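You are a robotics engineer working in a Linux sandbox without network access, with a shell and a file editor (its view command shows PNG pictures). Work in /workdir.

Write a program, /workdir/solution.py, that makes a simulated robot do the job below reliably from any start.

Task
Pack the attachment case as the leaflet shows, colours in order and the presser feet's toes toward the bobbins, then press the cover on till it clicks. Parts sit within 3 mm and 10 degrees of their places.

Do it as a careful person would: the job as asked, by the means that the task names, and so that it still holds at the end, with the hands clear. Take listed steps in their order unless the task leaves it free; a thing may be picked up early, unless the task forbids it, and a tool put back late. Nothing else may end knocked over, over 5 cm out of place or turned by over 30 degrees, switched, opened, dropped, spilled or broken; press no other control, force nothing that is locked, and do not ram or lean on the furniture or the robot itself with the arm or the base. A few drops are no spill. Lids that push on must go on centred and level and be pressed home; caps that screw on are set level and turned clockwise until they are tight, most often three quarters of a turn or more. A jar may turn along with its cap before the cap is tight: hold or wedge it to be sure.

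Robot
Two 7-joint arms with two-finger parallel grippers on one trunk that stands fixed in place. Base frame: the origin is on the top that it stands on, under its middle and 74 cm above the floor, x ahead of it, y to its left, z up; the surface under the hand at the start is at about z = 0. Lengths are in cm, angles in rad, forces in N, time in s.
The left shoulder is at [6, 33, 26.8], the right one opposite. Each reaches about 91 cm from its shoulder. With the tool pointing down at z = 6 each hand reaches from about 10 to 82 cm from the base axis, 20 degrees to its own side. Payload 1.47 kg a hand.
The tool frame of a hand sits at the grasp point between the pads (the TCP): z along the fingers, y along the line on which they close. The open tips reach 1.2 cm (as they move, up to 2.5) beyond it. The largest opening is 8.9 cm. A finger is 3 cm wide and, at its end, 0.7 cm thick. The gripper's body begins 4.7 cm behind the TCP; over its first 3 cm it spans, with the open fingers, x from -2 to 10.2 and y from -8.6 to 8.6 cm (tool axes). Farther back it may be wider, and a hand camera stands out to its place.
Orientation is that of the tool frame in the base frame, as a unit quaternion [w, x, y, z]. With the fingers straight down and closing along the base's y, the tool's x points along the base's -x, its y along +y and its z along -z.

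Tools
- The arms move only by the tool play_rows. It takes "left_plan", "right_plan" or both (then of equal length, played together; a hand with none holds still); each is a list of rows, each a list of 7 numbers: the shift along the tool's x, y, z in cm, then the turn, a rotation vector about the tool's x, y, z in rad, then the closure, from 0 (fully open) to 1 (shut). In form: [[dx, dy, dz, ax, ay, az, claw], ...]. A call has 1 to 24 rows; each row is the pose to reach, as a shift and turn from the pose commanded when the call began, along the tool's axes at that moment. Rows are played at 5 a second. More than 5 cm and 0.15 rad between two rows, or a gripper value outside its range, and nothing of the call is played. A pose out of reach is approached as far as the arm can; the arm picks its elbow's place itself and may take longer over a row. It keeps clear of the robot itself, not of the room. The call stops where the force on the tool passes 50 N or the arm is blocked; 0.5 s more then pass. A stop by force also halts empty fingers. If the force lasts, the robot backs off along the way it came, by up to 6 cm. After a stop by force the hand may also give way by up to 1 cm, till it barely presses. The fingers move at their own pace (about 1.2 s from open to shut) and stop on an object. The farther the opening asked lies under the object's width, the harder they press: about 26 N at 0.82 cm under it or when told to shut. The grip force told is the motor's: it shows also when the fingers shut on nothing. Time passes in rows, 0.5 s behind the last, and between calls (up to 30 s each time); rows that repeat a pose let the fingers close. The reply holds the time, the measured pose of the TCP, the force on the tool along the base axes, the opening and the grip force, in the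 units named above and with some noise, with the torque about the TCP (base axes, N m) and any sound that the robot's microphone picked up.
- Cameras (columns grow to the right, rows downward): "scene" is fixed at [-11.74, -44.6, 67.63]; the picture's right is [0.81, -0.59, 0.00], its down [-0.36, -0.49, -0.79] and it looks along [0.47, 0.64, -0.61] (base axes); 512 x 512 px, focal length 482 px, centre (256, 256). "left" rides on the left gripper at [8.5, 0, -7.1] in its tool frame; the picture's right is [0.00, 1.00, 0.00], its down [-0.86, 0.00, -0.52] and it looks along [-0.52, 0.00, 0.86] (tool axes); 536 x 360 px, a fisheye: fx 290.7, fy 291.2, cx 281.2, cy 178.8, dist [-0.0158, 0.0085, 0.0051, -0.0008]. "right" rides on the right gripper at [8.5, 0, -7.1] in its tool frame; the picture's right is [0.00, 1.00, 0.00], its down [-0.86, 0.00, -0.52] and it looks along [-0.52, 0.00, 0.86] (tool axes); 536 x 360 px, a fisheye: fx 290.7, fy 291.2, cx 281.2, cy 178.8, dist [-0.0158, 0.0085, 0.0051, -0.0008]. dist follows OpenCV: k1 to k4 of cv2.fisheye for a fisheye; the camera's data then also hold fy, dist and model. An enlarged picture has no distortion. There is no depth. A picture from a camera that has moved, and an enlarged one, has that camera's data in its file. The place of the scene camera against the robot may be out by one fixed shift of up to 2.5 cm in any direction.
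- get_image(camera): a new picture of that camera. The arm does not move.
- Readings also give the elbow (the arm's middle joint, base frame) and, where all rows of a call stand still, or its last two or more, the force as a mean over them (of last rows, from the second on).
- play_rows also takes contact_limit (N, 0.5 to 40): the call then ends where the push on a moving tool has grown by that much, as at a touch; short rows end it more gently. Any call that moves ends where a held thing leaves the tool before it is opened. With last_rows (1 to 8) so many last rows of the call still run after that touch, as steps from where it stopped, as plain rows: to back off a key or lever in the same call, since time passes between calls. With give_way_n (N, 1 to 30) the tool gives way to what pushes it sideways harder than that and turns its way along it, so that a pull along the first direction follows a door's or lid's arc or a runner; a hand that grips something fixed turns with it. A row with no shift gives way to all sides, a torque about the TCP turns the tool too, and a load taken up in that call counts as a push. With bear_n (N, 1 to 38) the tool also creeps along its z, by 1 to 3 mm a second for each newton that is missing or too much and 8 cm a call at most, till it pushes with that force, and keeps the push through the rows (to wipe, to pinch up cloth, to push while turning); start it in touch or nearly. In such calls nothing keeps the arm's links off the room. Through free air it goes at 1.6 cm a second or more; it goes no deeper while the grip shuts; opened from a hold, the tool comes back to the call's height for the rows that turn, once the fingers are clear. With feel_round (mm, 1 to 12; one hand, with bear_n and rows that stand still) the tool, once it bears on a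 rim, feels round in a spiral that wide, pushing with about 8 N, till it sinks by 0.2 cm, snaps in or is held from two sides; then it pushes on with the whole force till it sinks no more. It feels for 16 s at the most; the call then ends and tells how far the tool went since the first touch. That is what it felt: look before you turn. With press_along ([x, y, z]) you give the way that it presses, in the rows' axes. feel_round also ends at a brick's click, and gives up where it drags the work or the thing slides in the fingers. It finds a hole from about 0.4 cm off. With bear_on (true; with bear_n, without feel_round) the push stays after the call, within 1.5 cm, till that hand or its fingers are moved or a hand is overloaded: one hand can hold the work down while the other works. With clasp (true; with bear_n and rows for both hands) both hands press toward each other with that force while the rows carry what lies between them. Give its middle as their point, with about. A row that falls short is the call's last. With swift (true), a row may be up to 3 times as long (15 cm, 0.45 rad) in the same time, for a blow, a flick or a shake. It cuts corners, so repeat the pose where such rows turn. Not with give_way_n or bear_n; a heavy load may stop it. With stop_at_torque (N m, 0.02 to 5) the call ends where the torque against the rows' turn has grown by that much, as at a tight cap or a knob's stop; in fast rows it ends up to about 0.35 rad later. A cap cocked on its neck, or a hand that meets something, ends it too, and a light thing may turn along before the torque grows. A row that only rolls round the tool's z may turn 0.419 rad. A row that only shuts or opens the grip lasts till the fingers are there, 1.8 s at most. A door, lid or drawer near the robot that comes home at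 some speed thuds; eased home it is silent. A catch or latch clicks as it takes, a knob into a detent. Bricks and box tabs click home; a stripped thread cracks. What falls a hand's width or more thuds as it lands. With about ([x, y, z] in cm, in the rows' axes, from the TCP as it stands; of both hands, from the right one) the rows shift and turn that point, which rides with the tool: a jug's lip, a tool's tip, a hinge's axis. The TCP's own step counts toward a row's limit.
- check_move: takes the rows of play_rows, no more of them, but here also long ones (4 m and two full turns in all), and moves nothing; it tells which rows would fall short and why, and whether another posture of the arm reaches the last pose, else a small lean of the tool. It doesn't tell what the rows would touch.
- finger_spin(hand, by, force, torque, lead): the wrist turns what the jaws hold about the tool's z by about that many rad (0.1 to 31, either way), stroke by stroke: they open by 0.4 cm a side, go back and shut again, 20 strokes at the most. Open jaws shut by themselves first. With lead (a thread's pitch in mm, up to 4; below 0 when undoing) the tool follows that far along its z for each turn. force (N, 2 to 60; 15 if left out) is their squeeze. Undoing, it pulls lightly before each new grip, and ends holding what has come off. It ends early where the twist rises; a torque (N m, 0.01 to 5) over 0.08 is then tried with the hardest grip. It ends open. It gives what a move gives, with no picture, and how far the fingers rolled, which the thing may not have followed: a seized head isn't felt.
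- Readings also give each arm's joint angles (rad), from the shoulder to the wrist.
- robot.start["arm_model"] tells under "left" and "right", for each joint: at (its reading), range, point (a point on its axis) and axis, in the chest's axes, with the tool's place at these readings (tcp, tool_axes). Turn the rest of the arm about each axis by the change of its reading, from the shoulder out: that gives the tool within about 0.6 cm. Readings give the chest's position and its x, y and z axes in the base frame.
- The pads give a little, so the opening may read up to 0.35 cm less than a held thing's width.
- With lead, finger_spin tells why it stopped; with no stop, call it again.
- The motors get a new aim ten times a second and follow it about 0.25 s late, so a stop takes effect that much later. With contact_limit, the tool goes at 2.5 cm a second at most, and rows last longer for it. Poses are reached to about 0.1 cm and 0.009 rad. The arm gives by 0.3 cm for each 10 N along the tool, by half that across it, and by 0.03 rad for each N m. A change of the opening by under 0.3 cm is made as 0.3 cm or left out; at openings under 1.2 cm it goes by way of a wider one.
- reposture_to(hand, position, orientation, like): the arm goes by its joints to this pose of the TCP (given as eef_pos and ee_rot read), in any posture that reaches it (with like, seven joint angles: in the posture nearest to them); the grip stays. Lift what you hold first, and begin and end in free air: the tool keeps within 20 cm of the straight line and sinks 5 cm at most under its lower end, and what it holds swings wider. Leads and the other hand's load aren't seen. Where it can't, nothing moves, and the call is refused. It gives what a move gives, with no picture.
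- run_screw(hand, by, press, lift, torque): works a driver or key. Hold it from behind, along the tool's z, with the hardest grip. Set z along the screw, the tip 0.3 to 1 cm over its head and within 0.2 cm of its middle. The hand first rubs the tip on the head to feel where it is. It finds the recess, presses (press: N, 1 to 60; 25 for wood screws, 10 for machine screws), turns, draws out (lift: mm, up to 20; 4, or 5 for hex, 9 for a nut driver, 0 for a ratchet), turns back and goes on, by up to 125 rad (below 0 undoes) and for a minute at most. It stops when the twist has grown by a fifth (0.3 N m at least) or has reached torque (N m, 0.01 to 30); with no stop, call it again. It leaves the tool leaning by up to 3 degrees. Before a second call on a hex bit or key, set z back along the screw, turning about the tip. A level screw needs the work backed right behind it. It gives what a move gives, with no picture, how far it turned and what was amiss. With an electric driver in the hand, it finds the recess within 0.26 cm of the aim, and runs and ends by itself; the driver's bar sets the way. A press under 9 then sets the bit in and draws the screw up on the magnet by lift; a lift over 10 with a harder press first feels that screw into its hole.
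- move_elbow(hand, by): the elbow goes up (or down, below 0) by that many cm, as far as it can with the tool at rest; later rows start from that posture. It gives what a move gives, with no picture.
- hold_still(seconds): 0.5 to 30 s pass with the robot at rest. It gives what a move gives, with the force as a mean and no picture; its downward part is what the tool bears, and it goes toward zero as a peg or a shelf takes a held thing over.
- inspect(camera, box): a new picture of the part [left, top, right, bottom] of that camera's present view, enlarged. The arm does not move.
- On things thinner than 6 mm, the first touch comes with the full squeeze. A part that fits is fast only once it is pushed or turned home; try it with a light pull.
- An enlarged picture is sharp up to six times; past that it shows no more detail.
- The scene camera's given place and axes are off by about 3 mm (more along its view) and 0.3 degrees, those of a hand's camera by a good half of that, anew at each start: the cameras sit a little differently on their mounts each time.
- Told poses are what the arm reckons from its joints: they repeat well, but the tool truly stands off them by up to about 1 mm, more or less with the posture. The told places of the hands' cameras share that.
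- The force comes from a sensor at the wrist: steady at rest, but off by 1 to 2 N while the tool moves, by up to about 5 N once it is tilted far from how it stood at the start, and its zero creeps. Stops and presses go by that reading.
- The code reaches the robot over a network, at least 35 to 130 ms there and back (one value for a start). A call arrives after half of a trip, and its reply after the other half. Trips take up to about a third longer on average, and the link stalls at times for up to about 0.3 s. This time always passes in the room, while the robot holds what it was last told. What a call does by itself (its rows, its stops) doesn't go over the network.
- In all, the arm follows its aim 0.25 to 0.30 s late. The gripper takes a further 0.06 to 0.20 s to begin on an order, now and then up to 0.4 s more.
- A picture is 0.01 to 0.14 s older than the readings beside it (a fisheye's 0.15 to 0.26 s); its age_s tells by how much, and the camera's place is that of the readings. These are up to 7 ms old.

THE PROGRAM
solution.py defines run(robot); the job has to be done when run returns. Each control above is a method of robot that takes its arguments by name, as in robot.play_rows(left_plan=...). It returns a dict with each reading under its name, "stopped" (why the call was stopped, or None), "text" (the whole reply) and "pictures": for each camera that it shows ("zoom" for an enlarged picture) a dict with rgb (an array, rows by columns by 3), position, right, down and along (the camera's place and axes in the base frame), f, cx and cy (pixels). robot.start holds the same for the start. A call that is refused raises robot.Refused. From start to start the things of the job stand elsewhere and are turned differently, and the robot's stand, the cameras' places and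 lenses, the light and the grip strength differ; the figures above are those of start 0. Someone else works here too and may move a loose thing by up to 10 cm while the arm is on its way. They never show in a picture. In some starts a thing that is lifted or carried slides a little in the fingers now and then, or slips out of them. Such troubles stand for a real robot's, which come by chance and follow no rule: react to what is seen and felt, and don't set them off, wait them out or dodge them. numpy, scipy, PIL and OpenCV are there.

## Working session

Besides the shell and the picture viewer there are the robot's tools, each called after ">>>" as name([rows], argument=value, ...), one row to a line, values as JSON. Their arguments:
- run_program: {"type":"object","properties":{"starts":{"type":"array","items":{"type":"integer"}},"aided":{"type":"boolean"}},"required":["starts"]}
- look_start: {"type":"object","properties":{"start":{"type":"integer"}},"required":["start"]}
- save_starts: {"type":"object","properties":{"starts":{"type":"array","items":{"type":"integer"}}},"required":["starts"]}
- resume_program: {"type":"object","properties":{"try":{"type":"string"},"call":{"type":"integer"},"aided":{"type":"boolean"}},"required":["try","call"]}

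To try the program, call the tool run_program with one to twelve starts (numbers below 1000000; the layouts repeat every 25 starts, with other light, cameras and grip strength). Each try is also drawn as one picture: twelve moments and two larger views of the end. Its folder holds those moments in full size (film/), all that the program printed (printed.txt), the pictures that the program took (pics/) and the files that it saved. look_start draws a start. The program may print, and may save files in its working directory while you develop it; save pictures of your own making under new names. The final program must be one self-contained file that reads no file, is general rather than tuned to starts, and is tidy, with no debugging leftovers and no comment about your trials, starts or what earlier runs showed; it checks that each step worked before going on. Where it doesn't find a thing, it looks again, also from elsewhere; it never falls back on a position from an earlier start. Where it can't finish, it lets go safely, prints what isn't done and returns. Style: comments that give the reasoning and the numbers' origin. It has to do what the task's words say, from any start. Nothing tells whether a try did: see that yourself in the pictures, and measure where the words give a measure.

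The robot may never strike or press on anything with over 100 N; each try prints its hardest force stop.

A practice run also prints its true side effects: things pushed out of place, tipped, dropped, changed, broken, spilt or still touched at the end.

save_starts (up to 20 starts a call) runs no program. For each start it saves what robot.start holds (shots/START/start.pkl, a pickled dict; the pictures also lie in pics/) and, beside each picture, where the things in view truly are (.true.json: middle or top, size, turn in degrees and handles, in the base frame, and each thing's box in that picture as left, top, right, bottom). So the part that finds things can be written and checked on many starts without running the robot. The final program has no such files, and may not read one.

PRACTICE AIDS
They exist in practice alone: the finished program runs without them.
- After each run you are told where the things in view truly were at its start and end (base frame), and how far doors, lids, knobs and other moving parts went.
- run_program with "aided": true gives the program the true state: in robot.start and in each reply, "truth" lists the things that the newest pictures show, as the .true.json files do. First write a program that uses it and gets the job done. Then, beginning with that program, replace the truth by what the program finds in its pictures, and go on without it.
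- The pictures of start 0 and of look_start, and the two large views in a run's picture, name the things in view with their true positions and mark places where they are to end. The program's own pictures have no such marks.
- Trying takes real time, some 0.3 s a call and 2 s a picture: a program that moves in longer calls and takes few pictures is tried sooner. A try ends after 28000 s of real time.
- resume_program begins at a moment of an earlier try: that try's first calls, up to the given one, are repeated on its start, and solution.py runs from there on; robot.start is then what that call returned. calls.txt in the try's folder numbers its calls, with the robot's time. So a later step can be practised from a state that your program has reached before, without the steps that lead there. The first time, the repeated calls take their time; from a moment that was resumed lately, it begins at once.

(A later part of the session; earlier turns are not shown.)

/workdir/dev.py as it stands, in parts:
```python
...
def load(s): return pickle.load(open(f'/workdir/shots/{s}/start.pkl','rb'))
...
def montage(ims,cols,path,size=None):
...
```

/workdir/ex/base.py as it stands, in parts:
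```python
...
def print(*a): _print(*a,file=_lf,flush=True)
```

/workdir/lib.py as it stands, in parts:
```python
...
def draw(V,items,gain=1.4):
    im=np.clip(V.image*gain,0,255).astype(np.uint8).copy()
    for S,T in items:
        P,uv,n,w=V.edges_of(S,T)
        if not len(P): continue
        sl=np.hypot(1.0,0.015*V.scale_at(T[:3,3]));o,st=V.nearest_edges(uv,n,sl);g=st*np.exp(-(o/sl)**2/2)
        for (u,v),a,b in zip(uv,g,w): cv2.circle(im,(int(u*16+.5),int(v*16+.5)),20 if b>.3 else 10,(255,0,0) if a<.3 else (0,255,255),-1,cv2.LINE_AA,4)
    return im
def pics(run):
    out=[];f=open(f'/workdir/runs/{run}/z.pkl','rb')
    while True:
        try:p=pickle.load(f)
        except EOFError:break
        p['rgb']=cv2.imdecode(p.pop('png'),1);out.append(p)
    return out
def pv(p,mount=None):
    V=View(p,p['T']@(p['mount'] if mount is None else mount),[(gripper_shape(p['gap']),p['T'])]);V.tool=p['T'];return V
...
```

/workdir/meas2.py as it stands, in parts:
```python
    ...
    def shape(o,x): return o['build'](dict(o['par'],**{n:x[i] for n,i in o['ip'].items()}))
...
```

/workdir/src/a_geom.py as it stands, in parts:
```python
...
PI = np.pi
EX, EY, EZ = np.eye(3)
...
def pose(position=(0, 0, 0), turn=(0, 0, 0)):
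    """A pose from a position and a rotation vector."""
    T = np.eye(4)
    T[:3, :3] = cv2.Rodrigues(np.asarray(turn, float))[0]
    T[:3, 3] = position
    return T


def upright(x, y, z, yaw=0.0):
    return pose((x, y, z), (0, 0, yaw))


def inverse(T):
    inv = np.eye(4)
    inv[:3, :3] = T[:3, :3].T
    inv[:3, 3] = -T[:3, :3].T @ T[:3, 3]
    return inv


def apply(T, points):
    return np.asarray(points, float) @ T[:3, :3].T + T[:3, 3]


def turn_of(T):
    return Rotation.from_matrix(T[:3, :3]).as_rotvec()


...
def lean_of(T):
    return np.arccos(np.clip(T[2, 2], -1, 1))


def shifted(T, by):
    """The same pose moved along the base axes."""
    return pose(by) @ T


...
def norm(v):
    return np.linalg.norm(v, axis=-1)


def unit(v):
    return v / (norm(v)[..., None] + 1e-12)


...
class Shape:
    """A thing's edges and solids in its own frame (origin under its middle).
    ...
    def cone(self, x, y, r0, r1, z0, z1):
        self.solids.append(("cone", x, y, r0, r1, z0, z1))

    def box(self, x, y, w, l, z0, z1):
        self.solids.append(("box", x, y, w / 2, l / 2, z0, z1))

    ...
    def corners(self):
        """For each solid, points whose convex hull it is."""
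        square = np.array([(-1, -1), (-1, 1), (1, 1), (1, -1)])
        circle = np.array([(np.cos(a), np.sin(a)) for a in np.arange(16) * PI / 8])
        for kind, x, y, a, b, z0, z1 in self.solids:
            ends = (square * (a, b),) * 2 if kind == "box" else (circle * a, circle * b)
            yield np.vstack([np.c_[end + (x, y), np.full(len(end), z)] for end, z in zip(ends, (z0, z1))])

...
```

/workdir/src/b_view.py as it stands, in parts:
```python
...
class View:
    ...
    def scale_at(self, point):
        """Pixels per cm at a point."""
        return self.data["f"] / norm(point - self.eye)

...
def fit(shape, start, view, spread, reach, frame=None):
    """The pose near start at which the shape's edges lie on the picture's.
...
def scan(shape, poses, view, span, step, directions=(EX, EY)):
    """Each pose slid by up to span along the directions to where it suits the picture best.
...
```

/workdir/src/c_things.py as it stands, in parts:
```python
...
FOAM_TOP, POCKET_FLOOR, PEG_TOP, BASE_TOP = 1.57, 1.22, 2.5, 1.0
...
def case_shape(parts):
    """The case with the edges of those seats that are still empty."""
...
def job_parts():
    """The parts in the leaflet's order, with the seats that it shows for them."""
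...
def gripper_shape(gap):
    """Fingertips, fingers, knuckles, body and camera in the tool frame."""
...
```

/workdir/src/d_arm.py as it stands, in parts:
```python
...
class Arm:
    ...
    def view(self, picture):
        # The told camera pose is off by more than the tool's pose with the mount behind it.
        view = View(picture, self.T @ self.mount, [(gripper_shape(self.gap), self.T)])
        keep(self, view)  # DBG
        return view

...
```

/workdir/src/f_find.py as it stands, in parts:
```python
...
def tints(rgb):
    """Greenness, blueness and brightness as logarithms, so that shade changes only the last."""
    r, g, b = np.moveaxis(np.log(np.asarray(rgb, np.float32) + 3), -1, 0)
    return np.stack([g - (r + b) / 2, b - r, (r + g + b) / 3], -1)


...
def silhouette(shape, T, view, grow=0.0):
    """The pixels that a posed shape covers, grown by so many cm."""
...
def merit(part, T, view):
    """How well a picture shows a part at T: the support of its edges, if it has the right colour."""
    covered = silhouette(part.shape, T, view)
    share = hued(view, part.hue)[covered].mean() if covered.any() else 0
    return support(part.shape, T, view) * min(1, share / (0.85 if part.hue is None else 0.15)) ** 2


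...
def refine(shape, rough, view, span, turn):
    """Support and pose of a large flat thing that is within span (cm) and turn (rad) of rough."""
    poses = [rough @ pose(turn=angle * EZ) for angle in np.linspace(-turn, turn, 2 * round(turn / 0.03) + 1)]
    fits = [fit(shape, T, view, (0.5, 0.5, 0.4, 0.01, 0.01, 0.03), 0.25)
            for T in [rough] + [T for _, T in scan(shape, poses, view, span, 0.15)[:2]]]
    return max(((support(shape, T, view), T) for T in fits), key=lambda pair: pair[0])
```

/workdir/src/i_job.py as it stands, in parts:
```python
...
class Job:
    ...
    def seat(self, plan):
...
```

```bash
cd /workdir; for s in 2 5 10 13 16 18; do echo == $s; grep -E "^ *[0-9.]+ (leaflet|survey|DROP|MISHAP)|Error|left the tool" runs/016_start$s/log.txt | cut -c1-150 | awk '!s[$0]++'; grep fell runs/016_start$s/log.txt | sed -e "s/{'name'.*'centre'//" -e "s/'size.*'yaw'//" -e "s/, 'box.*//" | awk '!s[$3 $4 $5 $6]++' ; done
```

```text
== 2
  40.0 leaflet 0.8697411 [50.5 26. ] -90.00000000000001
  40.0 leaflet fit [50.981 25.161] -90.33583756827889
  40.0 leaflet 0.7063107 [ 33.  -50.5] -90.00000000000001
  40.0 leaflet fit [ 33.405 -51.126] -89.74731809288055
  40.0 survey 4 [-inf -75.] [71.5 85.5] 
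 181.1 fell red bobbin False : [40.9, -17.5, 0.5], : 136.0, 'tilt': 180, 'foot_top_z': [0.0, 0.9]}
 212.3 fell bobbin case False : [16.5, -13.7, 0.7], : -10.0, 'tilt': 0, 'foot_top_z': [0.0, 1.4]}
 239.7 fell hemming foot False : [47.6, -7.8, 1.1], : -100.0, 'tilt': 100, 'foot_top_z': [-0.3, 2.5]}
 312.9 fell zip foot True : [28.5, 17.6, 1.2], : -160.0, 'tilt': 147, 'foot_top_z': [-0.1, 2.5]}
== 5
  38.2 leaflet 0.8457467 [46.5 31. ] -85.00000000000001
  38.2 leaflet fit [46.91 30.46] -85.20047227172108
  38.2 leaflet 0.7258293 [ 28.  -52.5] -90.00000000000001
  38.2 leaflet fit [ 28.1  -52.77] -90.42352725511928
  38.2 survey 4 [-inf -77.] [66.5 86. ] 
  66.7 MISHAP oil bottle no arm can take it where it lies
  66.7 MISHAP hemming foot no arm can take it where it lies
  66.7 MISHAP red bobbin no arm can take it where it lies
  66.7 MISHAP seam guide no arm can take it where it lies
== 10
  50.4 leaflet 0.82742494 [52.  25.5] -92.50000000000001
  50.4 leaflet fit [52.14  24.968] -93.21301902550037
  50.4 leaflet 0.6684871 [ 33.  -50.5] -90.00000000000001
  50.4 leaflet fit [ 33.277 -50.49 ] -90.03341687737218
  50.4 survey 6 [-inf -75.] [71.5 85.5] 
 259.1 fell hemming foot False : [44.4, -2.7, 1.2], : -123.0, 'tilt': 0, 'foot_top_z': [0.0, 2.4]}
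 279.8 fell seam guide False : [24.3, 14.9, 0.8], : 0.0, 'tilt': 109, 'foot_top_z': [-0.3, 2.0]}
 305.4 fell purple needle pack False : [35.0, -8.8, 0.8], : 111.0, 'tilt': 180, 'foot_top_z': [0.0, 1.5]}
 330.7 fell zip foot True : [37.0, 30.4, 2.1], : -160.0, 'tilt': 94, 'foot_top_z': [1.5, 2.7]}
 349.0 fell red bobbin True : [34.2, 32.3, 2.6], : 66.0, 'tilt': 90, 'foot_top_z': [1.2, 3.9]}
 367.8 fell yellow bobbin True : [36.6, 25.7, 2.1], : -46.0, 'tilt': 0, 'foot_top_z': [1.6, 2.5]}
== 13
  58.3 leaflet 0.81475204 [45.  24.5] -82.50000000000001
  58.3 leaflet fit [45.209 24.21 ] -83.19552738846808
  58.3 leaflet 0.64340615 [ 28.  -53.5] -90.00000000000001
  58.3 survey 7 [-inf -79.] [66.5 81.5] 
== 16
  38.1 leaflet 0.85103154 [48.  20.5] -90.00000000000001
  38.1 leaflet fit [48.514 19.955] -91.28190116021455
  38.1 leaflet 0.67030746 [ 47.5 -64.5] 90.0
  38.1 leaflet fit [ 47.543 -65.192] 89.58363373025414
  38.1 survey 4 [-inf -78.] [67. 81.] 
 208.8 fell bobbin case False : [21.4, 6.3, 0.7], : -68.0, 'tilt': 180, 'foot_top_z': [0.0, 1.4]}
 229.4 fell purple needle pack False : [40.8, 3.0, 0.8], : 36.0, 'tilt': 0, 'foot_top_z': [0.0, 1.5]}
 252.3 fell oil bottle False : [32.8, -4.1, 2.1], : -77.0, 'tilt': 0, 'foot_top_z': [0.0, 4.2]}
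 283.4 fell hemming foot False : [42.8, -20.0, 0.8], : 47.0, 'tilt': 109, 'foot_top_z': [-0.7, 2.2]}
 304.4 fell red bobbin True : [32.9, 23.7, 2.1], : -75.0, 'tilt': 0, 'foot_top_z': [1.6, 2.5]}
 329.9 fell seam guide True : [22.0, 25.0, 0.8], : 133.0, 'tilt': 109, 'foot_top_z': [-0.3, 2.0]}
 352.8 fell gliding foot True : [17.7, 29.1, 0.6], : 63.0, 'tilt': 101, 'foot_top_z': [-0.4, 1.7]}
 372.4 fell blue bobbin True : [31.3, 14.5, 1.9], : -114.0, 'tilt': 19, 'foot_top_z': [1.1, 2.8]}
== 18
  37.6 leaflet 0.84651655 [52.5 31. ] -92.50000000000001
  37.6 leaflet fit [52.657 29.698] -91.23103571265979
  37.6 leaflet 0.641788 [ 33.5 -50.5] -90.00000000000001
  37.6 survey 4 [-inf -75.] [71.5 86.5] 
 180.8 fell bobbin case False : [34.2, -25.3, 0.7], : -74.0, 'tilt': 180, 'foot_top_z': [0.0, 1.4]}
 199.0 fell purple needle pack False : [25.8, -7.6, 0.8], : 109.0, 'tilt': 180, 'foot_top_z': [0.0, 1.5]}
 215.7 fell zip foot False : [36.9, -6.6, 0.5], : -4.0, 'tilt': 94, 'foot_top_z': [-0.1, 1.1]}
 237.7 fell oil bottle False : [36.7, 8.9, 1.3], : -142.0, 'tilt': 90, 'foot_top_z': [-0.4, 3.0]}
 266.6 fell red bobbin True : [50.1, 16.0, 0.5], : -179.0, 'tilt': 0, 'foot_top_z': [0.0, 0.9]}
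```

```bash
cd /workdir; grep -v -E "speck|array" runs/016_start5/log.txt | cut -c1-220 | head -30; grep -v -E "speck|array" runs/016_start13/log.txt | cut -c1-200 | grep -v "fit\|probe\|STOP\|after" | awk '{k=$1 $2 $3 $4 $5; if(c[k]++<3)print}' | head -70
```

```text
  10.9 spot case 0.7028216 [31.5 23.5]
  10.9 case fit 3 0.86 [31.194 23.473  0.016] [-0.003 -0.    -0.003]
  10.9 cover fit 0.84 [18.451 55.757  0.022] [-0.004  0.001  0.409]
  38.2 leaflet 0.8457467 [46.5 31. ] -85.00000000000001
  38.2 leaflet fit [46.91 30.46] -85.20047227172108
  38.2 leaflet 0.7258293 [ 28.  -52.5] -90.00000000000001
  38.2 leaflet fit [ 28.1  -52.77] -90.42352725511928
  38.2 survey 4 [-inf -77.] [66.5 86. ] 
  38.2 == oil bottle [ 44.092 -18.119  -0.006]
  46.1 parked left 1.0 [-0.204 -0.344 -0.653  1.929 -0.204  1.492  0.194]
  52.7 case fit 23 0.90 [30.953 23.681 -0.096] [-0.001  0.001 -0.   ]
  52.7 option right oil bottle cost 0.5 w 2.6 lean 0.00 twists -1.94 -1.04 None
  52.7 option right oil bottle cost 0.5 w 2.6 lean 0.00 twists -1.42 -2.09 None
  52.7 option right oil bottle cost 0.6 w 2.6 lean 0.00 twists -1.42 -0.52 None
  52.7 option right oil bottle cost 0.6 w 2.6 lean 0.00 twists -0.90 -1.56 None
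  52.7 option right oil bottle cost 0.8 w 2.6 lean 0.00 twists -0.90 0.01 None
  52.7 option right oil bottle cost 0.8 w 2.6 lean 0.00 twists -0.37 -1.04 None
  52.7 option right oil bottle cost 0.9 w 2.6 lean 0.00 twists -0.37 0.53 None
  52.7 option right oil bottle cost 1.0 w 2.6 lean 0.00 twists 0.15 -0.52 None
  52.7 option right oil bottle cost 1.1 w 2.6 lean 0.00 twists 0.15 1.05 None
  52.7 option right oil bottle cost 1.1 w 2.6 lean 0.00 twists 0.67 0.01 None
  52.7 option right oil bottle cost 1.2 w 2.6 lean 0.00 twists 0.67 1.58 None
  52.7 option right oil bottle cost 1.2 w 2.6 lean 0.00 twists -1.94 0.53 None
  52.7 option right oil bottle cost 1.3 w 2.6 lean 0.00 twists 1.20 0.53 None
  52.7 option right oil bottle cost 1.4 w 2.6 lean 0.00 twists 1.72 1.05 None
  52.7 option right oil bottle cost 1.4 w 2.6 lean 0.00 twists 1.20 2.10 None
  52.7 option right oil bottle cost 1.5 w 2.6 lean 0.00 twists -2.47 -1.56 None
  52.7 option right oil bottle cost 1.8 w 2.6 lean 0.00 twists 2.25 1.58 None
  52.7 option right oil bottle cost 2.2 w 2.6 lean 0.00 twists 1.72 -0.52 None
  52.7 option right oil bottle cost 2.3 w 2.6 lean 0.00 twists -2.47 0.01 None
  11.9 spot case 0.6183358 [31.5 18.5]
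  58.3 leaflet 0.81475204 [45.  24.5] -82.50000000000001
  58.3 leaflet 0.64340615 [ 28.  -53.5] -90.00000000000001
  58.3 survey 7 [-inf -79.] [66.5 81.5] 
  58.3 == purple needle pack [ 23.788 -18.252   0.005]
  65.6 parked right -1.0 [-0.01  -0.396 -0.785  1.92  -0.281  1.517  0.26 ]
  79.1 mount 4 [-0.123  0.03   0.217  0.001 -0.001  0.002 30.891 18.549 -0.024 -1.569] [1.254 1.527 2.124 1.09  0.418 0.148]
  79.1 option left purple needle pack cost 0.4 w 2.2 lean 0.00 twists -0.63 -1.11 27
  93.0 gripped 2.2 [-0.033 -0.032 -0.003] [0.  0.2 0.3]
  93.0 carry 16 top 4.386420664044208
 105.1 == bobbin case [ 53.13  -16.704  -0.01 ]
 111.9 parked left 1.0 [-0.452 -0.3   -0.456  1.936 -0.131  1.473  0.119]
 133.0 mount 5 [-0.016 -0.109 -0.206 -0.003 -0.001 -0.    30.931 18.622  0.013 -1.572] [0.325 0.284 0.882 0.794 0.289 0.397]
 133.0 option right bobbin case cost 2.7 w 2.3 lean 0.00 twists -0.24 1.03 25
 146.1 gripped 2.29 [-0.025 -0.014  0.023] [-0.2 -0.2  0.1]
 146.1 carry 16 top 4.658239241880153
 158.5 == red bobbin [47.965 -7.5   -0.001]
 158.5 option right red bobbin cost 1.2 w 2.1 lean 0.00 twists 1.55 0.86 14
 169.0 gripped 2.09 [-0.036  0.037 -0.033] [-0.1  0.2  0.3]
 169.0 carry 17 top 4.636091163973411
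 193.4 == seam guide [15.07  14.026 -0.001]
 193.4 check right hand would fall short: row 8, 9, 10, 11, 12, 13, 14, 15, 16, 17, 18, 19, 20, 21, 22, 23, 24 (row 8: the arm would meet the other arm; short by 1.3 cm and 0.035 rad; another posture 
 193.4 option right seam guide cost 1.2 w 1.2 lean 0.00 twists 0.53 2.06 None
 193.4 check right hand would fall short: row 8, 9, 10, 11, 12, 13, 14, 15 (row 8: the arm would meet the other arm; short by 1.3 cm and 0.035 rad; another posture of the arm reaches the last pose)
 193.4 option right seam guide cost 1.3 w 1.2 lean 0.00 twists 0.53 -1.11 None
 193.4 option right seam guide cost 3.7 w 1.2 lean 0.00 twists -2.62 -1.11 None
 204.6 gripped 2.61 [ 0.054  0.043 -0.019] [-0.2 -0.1  0. ]
 204.6 carry 15 top 4.121282991230638
 217.1 option right zip foot cost 0.4 w 1.0 lean 0.00 twists -0.77 -0.74 15
 227.8 gripped 0.99 [ 0.044 -0.064 -0.051] [-0.2 -0.1  0. ]
 234.2 option right oil bottle cost 0.2 w 2.6 lean 0.00 twists -0.24 -0.46 None
 234.2 option right oil bottle cost 0.2 w 2.6 lean 0.00 twists 0.28 0.06 None
 234.2 option right oil bottle cost 0.2 w 2.6 lean 0.00 twists -0.24 -0.57 None
 234.2 option left oil bottle cost 2.2 w 2.6 lean 0.00 twists -0.44 -0.55 None
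 234.2 option left oil bottle cost 2.2 w 2.6 lean 0.00 twists -0.44 -0.60 None
 234.2 option left oil bottle cost 2.3 w 2.6 lean 0.00 twists 0.08 -0.03 None
 234.2 option right orange needle pack cost 0.5 w 2.2 lean 0.00 twists -1.45 -1.64 None
 234.2 option right orange needle pack cost 0.5 w 2.2 lean 0.00 twists -1.45 -1.73 None
 234.2 option right orange needle pack cost 0.6 w 2.2 lean 0.00 twists 1.69 1.50 None
 234.2 option left orange needle pack cost 2.2 w 2.2 lean 0.00 twists 0.23 -0.12 None
 234.2 option left orange needle pack cost 2.3 w 2.2 lean 0.00 twists 0.23 -0.17 None
 234.2 option left orange needle pack cost 5.6 w 4.8 lean 0.00 twists -1.34 -1.69 None
 234.2 option right bobbin case cost 0.2 w 2.3 lean 0.00 twists -0.49 -0.57 None
 234.2 option right bobbin case cost 0.2 w 2.3 lean 0.00 twists -0.49 -0.58 None
 234.2 option right bobbin case cost 0.3 w 2.3 lean 0.00 twists -1.01 -1.10 None
 234.2 option left bobbin case cost 2.4 w 2.3 lean 0.00 twists 0.45 0.88 None
 234.2 option left bobbin case cost 2.4 w 2.3 lean 0.00 twists 0.45 -0.07 None
 234.2 option left bobbin case cost 2.5 w 2.3 lean 0.00 twists 0.97 1.40 None
 234.2 option right blue bobbin cost 5.7 w 2.1 lean 0.00 twists -1.96 -1.96 None
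 234.2 option right blue bobbin cost 5.7 w 2.1 lean 0.00 twists -1.96 -2.05 None
 234.2 option right blue bobbin cost 7.0 w 2.1 lean 0.00 twists -1.44 -1.43 None
 234.2 option left blue bobbin cost 7.6 w 2.1 lean 0.00 twists 0.94 0.50 None
 234.2 option left blue bobbin cost 7.6 w 2.1 lean 0.00 twists 0.94 0.45 None
 234.2 option left blue bobbin cost 9.2 w 2.1 lean 0.00 twists 1.46 1.02 None
 234.2 option right yellow bobbin cost 0.2 w 2.1 lean 0.00 twists 0.31 0.50 None
 234.2 option right yellow bobbin cost 0.3 w 2.1 lean 0.00 twists 0.31 -0.05 None
 234.2 option right yellow bobbin cost 0.8 w 2.1 lean 0.00 twists -0.22 -0.03 None
 234.2 option left yellow bobbin cost 2.2 w 2.1 lean 0.00 twists -0.38 -0.55 None
 234.2 option left yellow bobbin cost 2.2 w 2.1 lean 0.00 twists -0.38 -0.60 None
 234.2 option left yellow bobbin cost 3.0 w 2.1 lean 0.00 twists -0.90 -1.07 None
 270.0 gripped 2.09 [-0.017  0.048 -0.022] [0.1 0.5 0.3]
 282.9 parked left 1.0 [-0.407 -0.297 -0.497  1.927 -0.136  1.484  0.129]
 282.9 option right green bobbin cost 0.1 w 2.1 lean 0.00 twists -0.15 -0.37 None
 282.9 option right green bobbin cost 0.1 w 2.1 lean 0.00 twists -0.15 -0.37 None
 282.9 option right green bobbin cost 0.2 w 2.1 lean 0.00 twists 0.37 0.15 None
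 282.9 option left green bobbin cost 3.3 w 2.1 lean 0.00 twists 2.13 2.04 None
 282.9 option left green bobbin cost 3.4 w 2.1 lean 0.00 twists 1.61 1.52 None
 282.9 option left green bobbin cost 3.4 w 2.1 lean 0.00 twists 1.61 1.69 None
 282.9 option left gliding foot cost 3.7 w 1.0 lean 0.00 twists -1.22 -1.25 31
 311.8 gripped 0.99 [ 0.012  0.014 -0.004] [0.1 0.2 0.3]
```

```bash
cd /workdir; python - <<'E'
from lib import *
for r,lo,hi in (('016_start5',19,30),('016_start13',38,80)):
    P=pics(r); last=None
    for p in P[lo:hi]:
        if last is not None and abs(p['q']-last).max()<0.1: continue
        last=p['q'];print(p['n'],p['time'],p['arm'],p['q'],p['T'][:3,3].round(0),p['tag'] if isinstance(p['tag'],str) else p['tag'][0])
s=load(5)
for k in ('left','right'):
    m=s['arm_model'][k]; print(k,np.array(m['at']));print(np.array(m['point']).round(1).tolist());print(np.array(m['axis']).round(2).tolist())
E
```

```text
19 28.5 right [ 0.433 -0.531  0.148  2.197 -0.03   1.302  0.572] [ 37. -14.  36.] speck
21 34.6 right [ 0.414 -0.859  0.016  2.433 -0.115  1.292  0.438] [ 34. -23.  36.] survey
22 38.2 right [-0.119 -0.581  0.476  2.133 -0.031  1.621  1.854] [ 34. -23.  36.] survey
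23 52.7 right [ 1.075  1.054  0.747  0.77  -0.976  1.855  2.382] [29. 26. 17.] cal
38 120.9 right [ 0.827  0.866  0.864  1.206 -0.922  1.749  2.532] [29. 21. 17.] cal
39 124.0 right [ 0.216  0.841  1.197  1.714 -0.953  1.189  1.559] [33. 19. 13.] cal
40 127.1 right [-0.182  0.791  1.328  2.239 -1.515  0.627  1.025] [29. 16. 11.] cal
41 130.1 right [ 0.215  1.018  1.447  1.569 -0.974  1.374 -0.41 ] [29. 22. 18.] cal
42 133.0 right [ 0.164  1.302  1.517  1.368 -0.897  1.581 -1.592] [33. 18. 14.] cal
43 140.1 right [-0.796  0.824  1.274  2.054 -0.956  1.035  0.874] [ 53. -17.   8.] pick
44 150.6 right [-0.112  1.052  1.407  2.016 -1.152  1.215 -0.305] [31. 11.  7.] seat
47 162.9 right [-0.665  1.1    1.449  2.051 -1.187  1.257 -0.803] [48. -7.  7.] pick
48 173.7 right [ 0.457  1.185  1.274  1.445 -1.143  1.344 -0.3  ] [26. 26.  7.] seat
58 198.7 right [ 0.12   1.169  1.515  2.079 -1.237  1.33  -1.33 ] [16. 14.  8.] pick
59 208.9 right [ 0.035  1.026  1.332  1.881 -1.103  1.216  0.19 ] [31. 14.  8.] seat
62 221.8 right [-1.107  0.658  1.773  2.642 -0.887  0.881  1.424] [ 31. -11.   8.] pick
63 264.0 left [ 0.108 -0.482  1.178  2.747  0.707  0.721  1.724] [18.  4.  7.] pick
64 304.8 left [ 0.59   0.342  0.106  2.063 -0.052  0.744 -1.183] [45.  0.  8.] pick
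left [ 0.687 -0.226 -0.24   2.164 -0.057  1.197 -2.667]
[[6.0, 33.0, 0.0], [6.0, 33.0, 0.0], [0.9, 37.2, 28.6], [5.6, 35.0, 29.7], [36.6, 19.5, 24.4], [36.6, 19.5, 24.4], [43.4, 16.0, 14.7]]
[[0.0, 0.0, -1.0], [0.63, 0.77, 0.0], [0.17, -0.14, -0.97], [0.44, 0.9, -0.05], [-0.83, 0.43, 0.36], [0.46, 0.89, -0.0], [-0.0, 0.0, 1.0]]
right [ 1.095 -0.441 -0.43   2.168 -0.181  1.383 -2.405]
[[6.0, -33.0, 0.0], [6.0, -33.0, 0.0], [0.3, -44.1, 26.5], [4.2, -41.3, 28.5], [31.1, -18.8, 29.6], [31.1, -18.8, 29.6], [36.8, -13.7, 19.9]]
[[0.0, 0.0, 1.0], [-0.89, 0.46, 0.0], [-0.2, -0.38, 0.9], [-0.64, 0.75, 0.18], [0.73, 0.66, -0.19], [-0.67, 0.74, 0.0], [-0.0, 0.0, -1.0]]
```

```bash
cd /workdir; cat > t_fall.py <<'E'
from lib import *
D=[]
for s in (2,10,16,18):
    for p in pics(f'016_start{s}'):
        if not isinstance(p['tag'],str) and p['tag'][0] in('fallen','case','whole'): p['run']=s;D.append(p)
pickle.dump(D,open('v/fall.pkl','wb'))
F=[p for p in D if p['tag'][0]=='fallen']
ims=[]
for i,p in enumerate(F):
    im=cv2.resize(np.clip(p['rgb']*1.4,0,255).astype(np.uint8),(200,200),interpolation=cv2.INTER_AREA)
    cv2.putText(im,'%d %s %d'%(i,p['tag'][1]['name'][:9],p['tag'][1]['truth']['tilt']),(2,12),0,0.45,(255,255,0),1);ims.append(im)
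montage(ims,8,'v/a.png');print(len(F),F[0]['rgb'].shape)
E
python t_fall.py
```

```text
37 (536, 536, 3)
```

View /workdir/v/a.png

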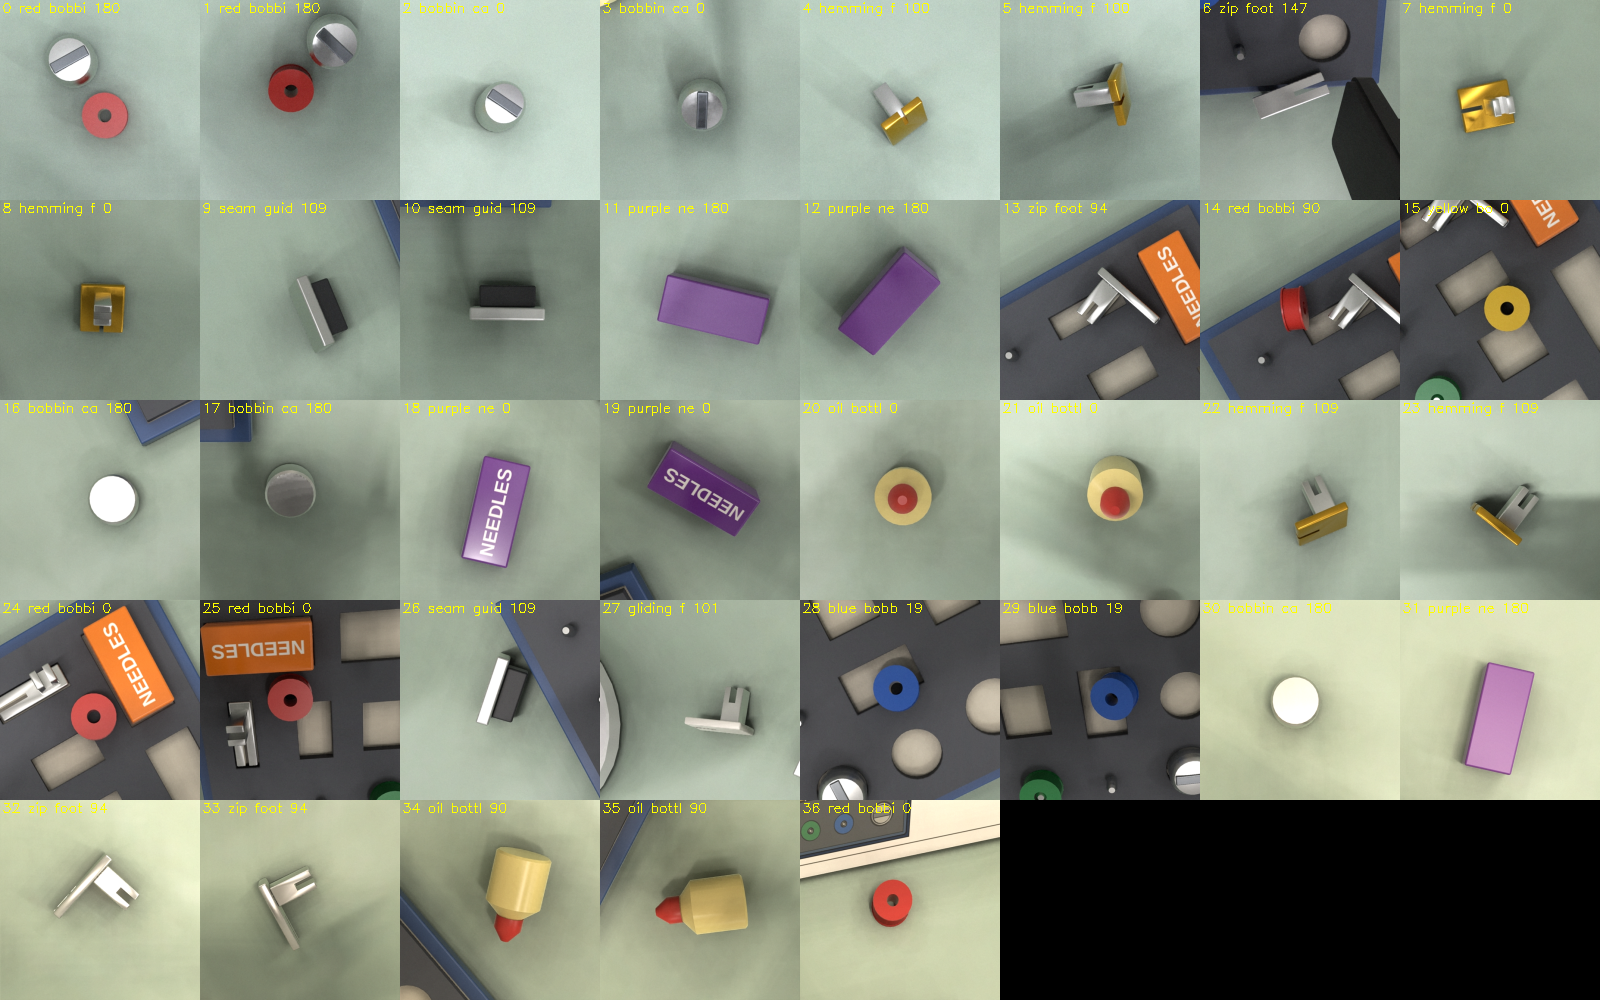

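```bash
cd /workdir; cat > t_tumble.py <<'E'
from lib import *
from scipy.spatial import ConvexHull
import time,sys
def lowest(shape,T): return apply(T,np.vstack(list(shape.corners())))[:,2].min()
def stances(part, leaning):
    points = np.vstack(list(part.shape.corners()))
    hull = ConvexHull(points)
    a,b,c = np.moveaxis(points[hull.simplices],1,0)
    downs = hull.equations[np.argsort(-norm(np.cross(b-a,c-a))),:3]
    if leaning:
        k=np.arange(60); z=1-(2*k+1)/60
        downs=np.vstack([downs,np.c_[np.sqrt(1-z*z)*np.cos(2.4*k),np.sqrt(1-z*z)*np.sin(2.4*k),z]])
    rnd=part.holds[0][0] is None
    if rnd: downs=np.c_[norm(downs[:,:2]),0*downs[:,0],downs[:,2]]
    elif part.alike<2*PI: downs=downs*np.where(downs[:,:1]+0.3*downs[:,1:2]<0,(-1,-1,1),1)
    kept=[]
    for d in downs:
        if all(d@o<np.cos(0.25) for o in kept): kept.append(d)
    out=[]
    for d in kept:
        T=pose(turn=unit(np.cross(d,-EZ)+1e-9*EY)*np.arccos(np.clip(-d[2],-1,1)))@pose(-part.middle)
        out.append(shifted(T,-lowest(part.shape,T)*EZ))
    return out
def tumbled(part,view,near,floor,leaning):
    st=stances(part,leaning)
    poses=[upright(*near[:2],floor,yaw)@S for S in st for yaw in np.arange(24)*PI/12]
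    best=[]
    found=scan(part.shape,poses,view,1.3,0.16)
    picked=[]
    for sc,T in found:
        if all(norm(T[:3,3]-o[:3,3])>0.3 or (norm(turn_of(inverse(o)@T))>0.4 and (part.holds[0][0] is not None or T[:3,2]@o[:3,2]<0.95)) for o in picked): picked.append(T)
        if len(picked)>=(16 if leaning else 8): break
    for T in picked:
        for reach in (0.2,0.08):
            frame=pose(apply(T,part.middle))
            T=fit(part.shape,T,view,(0.15,0.15,0.05 if floor==0 else 0.15,0.12,0.12,0.15),reach,frame)
            ray=frame[:3,3]-view.eye
            if floor==0: T=shifted(T,-ray/ray[2]*lowest(part.shape,T))
        best.append((merit(part,T,view),T))
    return len(st),sorted(best,key=lambda p:-p[0])
if __name__=='__main__':
    D=[p for p in pickle.load(open('v/fall.pkl','rb')) if p['tag'][0]=='fallen']
    parts=job_parts(); ims=[]; rng=np.random.default_rng(0)
    for i,p in enumerate(D):
        inf=p['tag'][1]; part=parts[inf['i']]; V=pv(p); tr=inf['truth']; c=np.array(tr['centre'])
        l=apply(inverse(inf['case']),c); floor=FOAM_TOP if abs(l[0])<10.5 and abs(l[1])<7.3 else 0
        near=c+rng.uniform(-.7,.7,3)
        line=''
        for leaning in (0,1):
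            t=time.time(); n,b=tumbled(part,V,near,floor,leaning); s,T=b[0]
            tilt=np.degrees(lean_of(T)); other=[x[0] for x in b if x[1][:3,2]@T[:3,2]<0.85][:1]
            line+=' | n%2d %.1fs m %.2f (2nd %.2f) tilt %3.0f d %s'%(n,time.time()-t,s,(other+[0])[0],tilt,(apply(T,np.mean(part.shape.bounds,0))-c).round(1))
        print(i,part.name[:12],tr['tilt'],floor,line,flush=True)
        ims.append(cv2.resize(draw(V,[(part.shape,T)])[90:446,90:446],(200,200),interpolation=cv2.INTER_AREA))
    montage(ims,8,'v/a.png')
E
python t_tumble.py
```

```text
0 red bobbin 180 0  | n 3 0.3s m 0.95 (2nd 0.95) tilt   4 d [0.  0.1 0. ] | n11 0.7s m 0.96 (2nd 0.95) tilt 173 d [0.  0.  0.1]
1 red bobbin 180 0  | n 3 0.3s m 0.94 (2nd 0.94) tilt 178 d [ 0.  0. -0.] | n11 0.7s m 0.94 (2nd 0.94) tilt   2 d [-0.  0. -0.]
2 bobbin case 0 0  | n 5 0.4s m 0.63 (2nd 0.55) tilt 151 d [0.1 0.1 0.4] | n11 0.9s m 0.82 (2nd 0.63) tilt   1 d [ 0. -0.  0.]
3 bobbin case 0 0  | n 5 0.4s m 0.71 (2nd 0.51) tilt   0 d [-0.1  0.  -0. ] | n11 0.9s m 0.71 (2nd 0.51) tilt   0 d [-0.1  0.  -0. ]
4 hemming foot 100 0  | n 9 0.7s m 0.78 (2nd 0.40) tilt 100 d [ 0. -0. -0.] | n61 3.6s m 0.78 (2nd 0.43) tilt 100 d [ 0. -0. -0.]
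5 hemming foot 100 0  | n 9 0.8s m 0.84 (2nd 0.35) tilt 100 d [ 0. -0. -0.] | n61 3.7s m 0.84 (2nd 0.35) tilt 100 d [ 0. -0. -0.]
6 zip foot 147 0  | n 7 0.7s m 0.48 (2nd 0.38) tilt 171 d [1.1 0.6 0.1] | n62 3.9s m 0.69 (2nd 0.57) tilt 143 d [ 0.2  0.4 -0.1]
7 hemming foot 0 0  | n 9 0.7s m 0.72 (2nd 0.53) tilt   1 d [0.  0.1 0. ] | n61 3.7s m 0.72 (2nd 0.51) tilt   1 d [0.  0.1 0. ]
8 hemming foot 0 0  | n 9 0.7s m 0.74 (2nd 0.59) tilt   0 d [-0.  0.  0.] | n61 3.7s m 0.74 (2nd 0.59) tilt   0 d [-0.  0.  0.]
9 seam guide 109 0  | n 6 0.5s m 0.67 (2nd 0.48) tilt 110 d [0.1 0.  0.2] | n38 2.1s m 0.67 (2nd 0.54) tilt 110 d [0.1 0.  0.2]
10 seam guide 109 0  | n 6 0.4s m 0.66 (2nd 0.48) tilt 112 d [ 0.  -0.1  0.2] | n38 2.0s m 0.66 (2nd 0.51) tilt 112 d [ 0.  -0.1  0.2]
11 purple needl 180 0  | n 4 0.4s m 0.80 (2nd 0.75) tilt   1 d [ 0.  -0.1 -0. ] | n38 1.8s m 0.80 (2nd 0.77) tilt   1 d [ 0.  -0.1 -0. ]
12 purple needl 180 0  | n 4 0.4s m 0.65 (2nd 0.64) tilt 177 d [ 0.1 -0.   0.1] | n38 1.9s m 0.65 (2nd 0.64) tilt 177 d [ 0.1 -0.   0.1]
13 zip foot 94 1.57  | n 7 0.7s m 0.75 (2nd 0.57) tilt  95 d [-0.   0.1 -0.2] | n62 4.2s m 0.75 (2nd 0.58) tilt  95 d [-0.   0.1 -0.2]
14 red bobbin 90 1.57  | n 3 0.3s m 0.76 (2nd 0.76) tilt  90 d [-0.  -0.   0.1] | n11 0.7s m 0.76 (2nd 0.61) tilt  90 d [-0.  -0.   0.1]
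15 yellow bobbi 0 1.57  | n 3 0.3s m 0.98 (2nd 0.98) tilt 178 d [-0.1  0.   0.1] | n11 0.7s m 0.98 (2nd 0.98) tilt 179 d [-0.1  0.   0.1]
16 bobbin case 180 0  | n 5 0.5s m 0.63 (2nd 0.00) tilt 169 d [ 0.1 -0.   0.1] | n11 0.9s m 0.63 (2nd 0.46) tilt 169 d [ 0.1 -0.   0.1]
17 bobbin case 180 0  | n 5 0.5s m 0.85 (2nd 0.00) tilt 179 d [ 0.1 -0.   0. ] | n11 0.9s m 0.85 (2nd 0.53) tilt 179 d [ 0.1 -0.   0. ]
18 purple needl 0 0  | n 4 0.4s m 0.80 (2nd 0.74) tilt   1 d [ 0. -0. -0.] | n38 2.1s m 0.84 (2nd 0.83) tilt 109 d [0.1 0.  0.5]
19 purple needl 0 0  | n 4 0.4s m 0.69 (2nd 0.69) tilt  86 d [ 0.  -0.1  0.5] | n38 2.0s m 0.71 (2nd 0.69) tilt 121 d [-0.  -0.   0.6]
20 oil bottle 0 0  | n 4 0.5s m 0.91 (2nd 0.40) tilt   0 d [ 0.   0.1 -0. ] | n10 1.2s m 0.91 (2nd 0.45) tilt   0 d [ 0.   0.1 -0. ]
21 oil bottle 0 0  | n 4 0.6s m 0.90 (2nd 0.37) tilt   0 d [ 0.  0. -0.] | n10 1.2s m 0.90 (2nd 0.51) tilt   0 d [ 0.  0. -0.]
22 hemming foot 109 0  | n 9 0.8s m 0.80 (2nd 0.41) tilt 109 d [ 0.1 -0.  -0. ] | n61 4.1s m 0.80 (2nd 0.49) tilt 109 d [ 0.1 -0.  -0. ]
23 hemming foot 109 0  | n 9 0.8s m 0.90 (2nd 0.34) tilt 109 d [ 0. -0. -0.] | n61 4.1s m 0.90 (2nd 0.51) tilt 109 d [ 0. -0. -0.]
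24 red bobbin 0 1.57  | n 3 0.3s m 0.92 (2nd 0.92) tilt 178 d [0.  0.  0.2] | n11 0.8s m 0.93 (2nd 0.93) tilt 175 d [0.  0.  0.2]
25 red bobbin 0 1.57  | n 3 0.3s m 0.92 (2nd 0.92) tilt 179 d [ 0.1 -0.  -0. ] | n11 0.8s m 0.92 (2nd 0.92) tilt 179 d [ 0.1 -0.  -0. ]
26 seam guide 109 0  | n 6 0.5s m 0.70 (2nd 0.51) tilt 110 d [0.7 0.2 0.8] | n38 2.3s m 0.71 (2nd 0.55) tilt 105 d [ 0.3 -0.1  0.4]
27 gliding foot 101 0  | n 7 0.7s m 0.87 (2nd 0.31) tilt 101 d [0.1 0.  0. ] | n60 4.2s m 0.87 (2nd 0.41) tilt 101 d [0.1 0.  0. ]
28 blue bobbin 19 1.57  | n 3 0.3s m 0.93 (2nd 0.93) tilt 167 d [0.  0.1 0.1] | n11 0.8s m 0.94 (2nd 0.93) tilt 166 d [0.1 0.1 0.1]
29 blue bobbin 19 1.57  | n 3 0.3s m 0.89 (2nd 0.89) tilt 161 d [ 0. -0.  0.] | n11 0.8s m 0.89 (2nd 0.89) tilt 161 d [ 0. -0.  0.]
30 bobbin case 180 0  | n 5 0.5s m 0.55 (2nd 0.50) tilt 152 d [0.3 0.2 0.3] | n11 1.0s m 0.55 (2nd 0.50) tilt 152 d [0.3 0.2 0.3]
31 purple needl 180 0  | n 4 0.4s m 0.05 (2nd 0.05) tilt 179 d [ 0.  0. -0.] | n38 2.0s m 0.05 (2nd 0.05) tilt 179 d [ 0.  0. -0.]
32 zip foot 94 0  | n 7 0.7s m 0.68 (2nd 0.52) tilt  90 d [0.  0.  0.1] | n62 4.4s m 0.68 (2nd 0.47) tilt  91 d [ 0.  -0.2  0.7]
33 zip foot 94 0  | n 7 0.7s m 0.73 (2nd 0.35) tilt  94 d [ 0.  0. -0.] | n62 4.7s m 0.73 (2nd 0.56) tilt  94 d [ 0.  0. -0.]
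34 oil bottle 90 0  | n 4 0.6s m 0.77 (2nd 0.36) tilt  92 d [0. 0. 0.] | n10 1.3s m 0.77 (2nd 0.44) tilt  92 d [0. 0. 0.]
35 oil bottle 90 0  | n 4 0.6s m 0.75 (2nd 0.44) tilt  87 d [-0.   0.   0.1] | n10 1.4s m 0.75 (2nd 0.44) tilt  87 d [-0.   0.   0.1]
36 red bobbin 0 0  | n 3 0.4s m 0.94 (2nd 0.94) tilt 179 d [ 0.  0. -0.] | n11 0.8s m 0.95 (2nd 0.95) tilt 179 d [ 0.  0. -0.]
```

```bash
cd /workdir; cat > t_odd.py <<'E'
from lib import *
D=pickle.load(open('v/fall.pkl','rb'))
F=[p for p in D if p['tag'][0]=='fallen']
p=F[31];V=pv(p);print('pack31 hsv',cv2.cvtColor(V.smooth/255,cv2.COLOR_RGB2HSV)[260:280,260:280].mean((0,1)), 'table',cv2.cvtColor(V.smooth/255,cv2.COLOR_RGB2HSV)[20:60,20:60].mean((0,1)))
def slab(part,z0,z1,more):
    s=Shape(1);kind,x,y,a,b,_,_=part.shape.solids[0]
    if kind=='cone': s.cone(0,0,a+more,a+more,z0,z1)
    else: s.box(0,0,2*(a+more),2*(b+more),z0,z1)
    return s
def strays(view,T,parts):
    foam=Shape(1);foam.box(0,0,19.2,12.8,FOAM_TOP,FOAM_TOP)
    foam=silhouette(foam,T,view);floors=np.zeros_like(foam);free=~silhouette(gripper_shape(8.9),view.tool,view,0.1) if 0 else np.ones_like(foam)
    for part in parts:
        at=T@part.seat; depth=FOAM_TOP-part.seat[2,3]
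        if part.packed: free&=~silhouette(part.shape,at,view,0.25)
        if depth:
            foam&=~silhouette(slab(part,depth,depth,0.25),at,view)
            floors|=silhouette(slab(part,0,0,-0.1),at,view)&silhouette(slab(part,depth,depth,-0.1),at,view)
        else:
            peg=Shape(1);peg.cone(0,0,0.45,0.45,0,1.1);foam&=~silhouette(peg,at,view)
    tint=tints(view.smooth);odd=np.zeros(foam.shape,np.float32)
    for region,spread in((foam&free,(0.1,0.2,0.45)),(floors&free,(0.08,0.14,0.5))):
        if region.any(): odd[region]=np.clip(norm((tint[region]-np.median(tint[region],0))/spread)-0.7,0,1)
    return odd,foam&free,floors&free
ims=[]
for p in D:
    if p['tag'][0]!='case':continue
    inf=p['tag'][1];parts=job_parts()
    for q,k in zip(parts,inf['packed']):q.packed=k
    V=pv(p);s,T=refine(case_shape(parts),inf['case'],V,1.2,0.06)
    odd,a,b=strays(V,T,parts);sc=V.scale_at(T[:3,3]);st=cv2.GaussianBlur(odd,(0,0),0.6*sc)
    pk=(st==cv2.dilate(st,np.ones((int(3*sc),)*2,np.uint8)))&(st>0.04)
    im=np.clip(V.image*1.4,0,255).astype(np.uint8);im2=np.dstack([odd*255,a*60,b*120]).astype(np.uint8)
    for v,u in zip(*np.nonzero(pk)): cv2.putText(im2,'%.2f'%st[v,u],(int(u),int(v)),0,0.8,(255,255,0),2)
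    print(inf['name'],'%.2f'%s,im.shape)
    ims+=[cv2.resize(im,(380,300)),cv2.resize(im2,(380,300))]
montage(ims,4,'v/a.png')
E
python t_odd.py
```

```text
pack31 hsv [307.61    0.288   0.548] table [68.81   0.162  0.629]
zip foot 0.83 (536, 536, 3)
red bobbin 0.83 (536, 536, 3)
yellow bobbin 0.81 (536, 536, 3)
red bobbin 0.86 (536, 536, 3)
seam guide 0.87 (536, 536, 3)
gliding foot 0.87 (536, 536, 3)
blue bobbin 0.85 (536, 536, 3)
red bobbin 0.90 (536, 536, 3)
```

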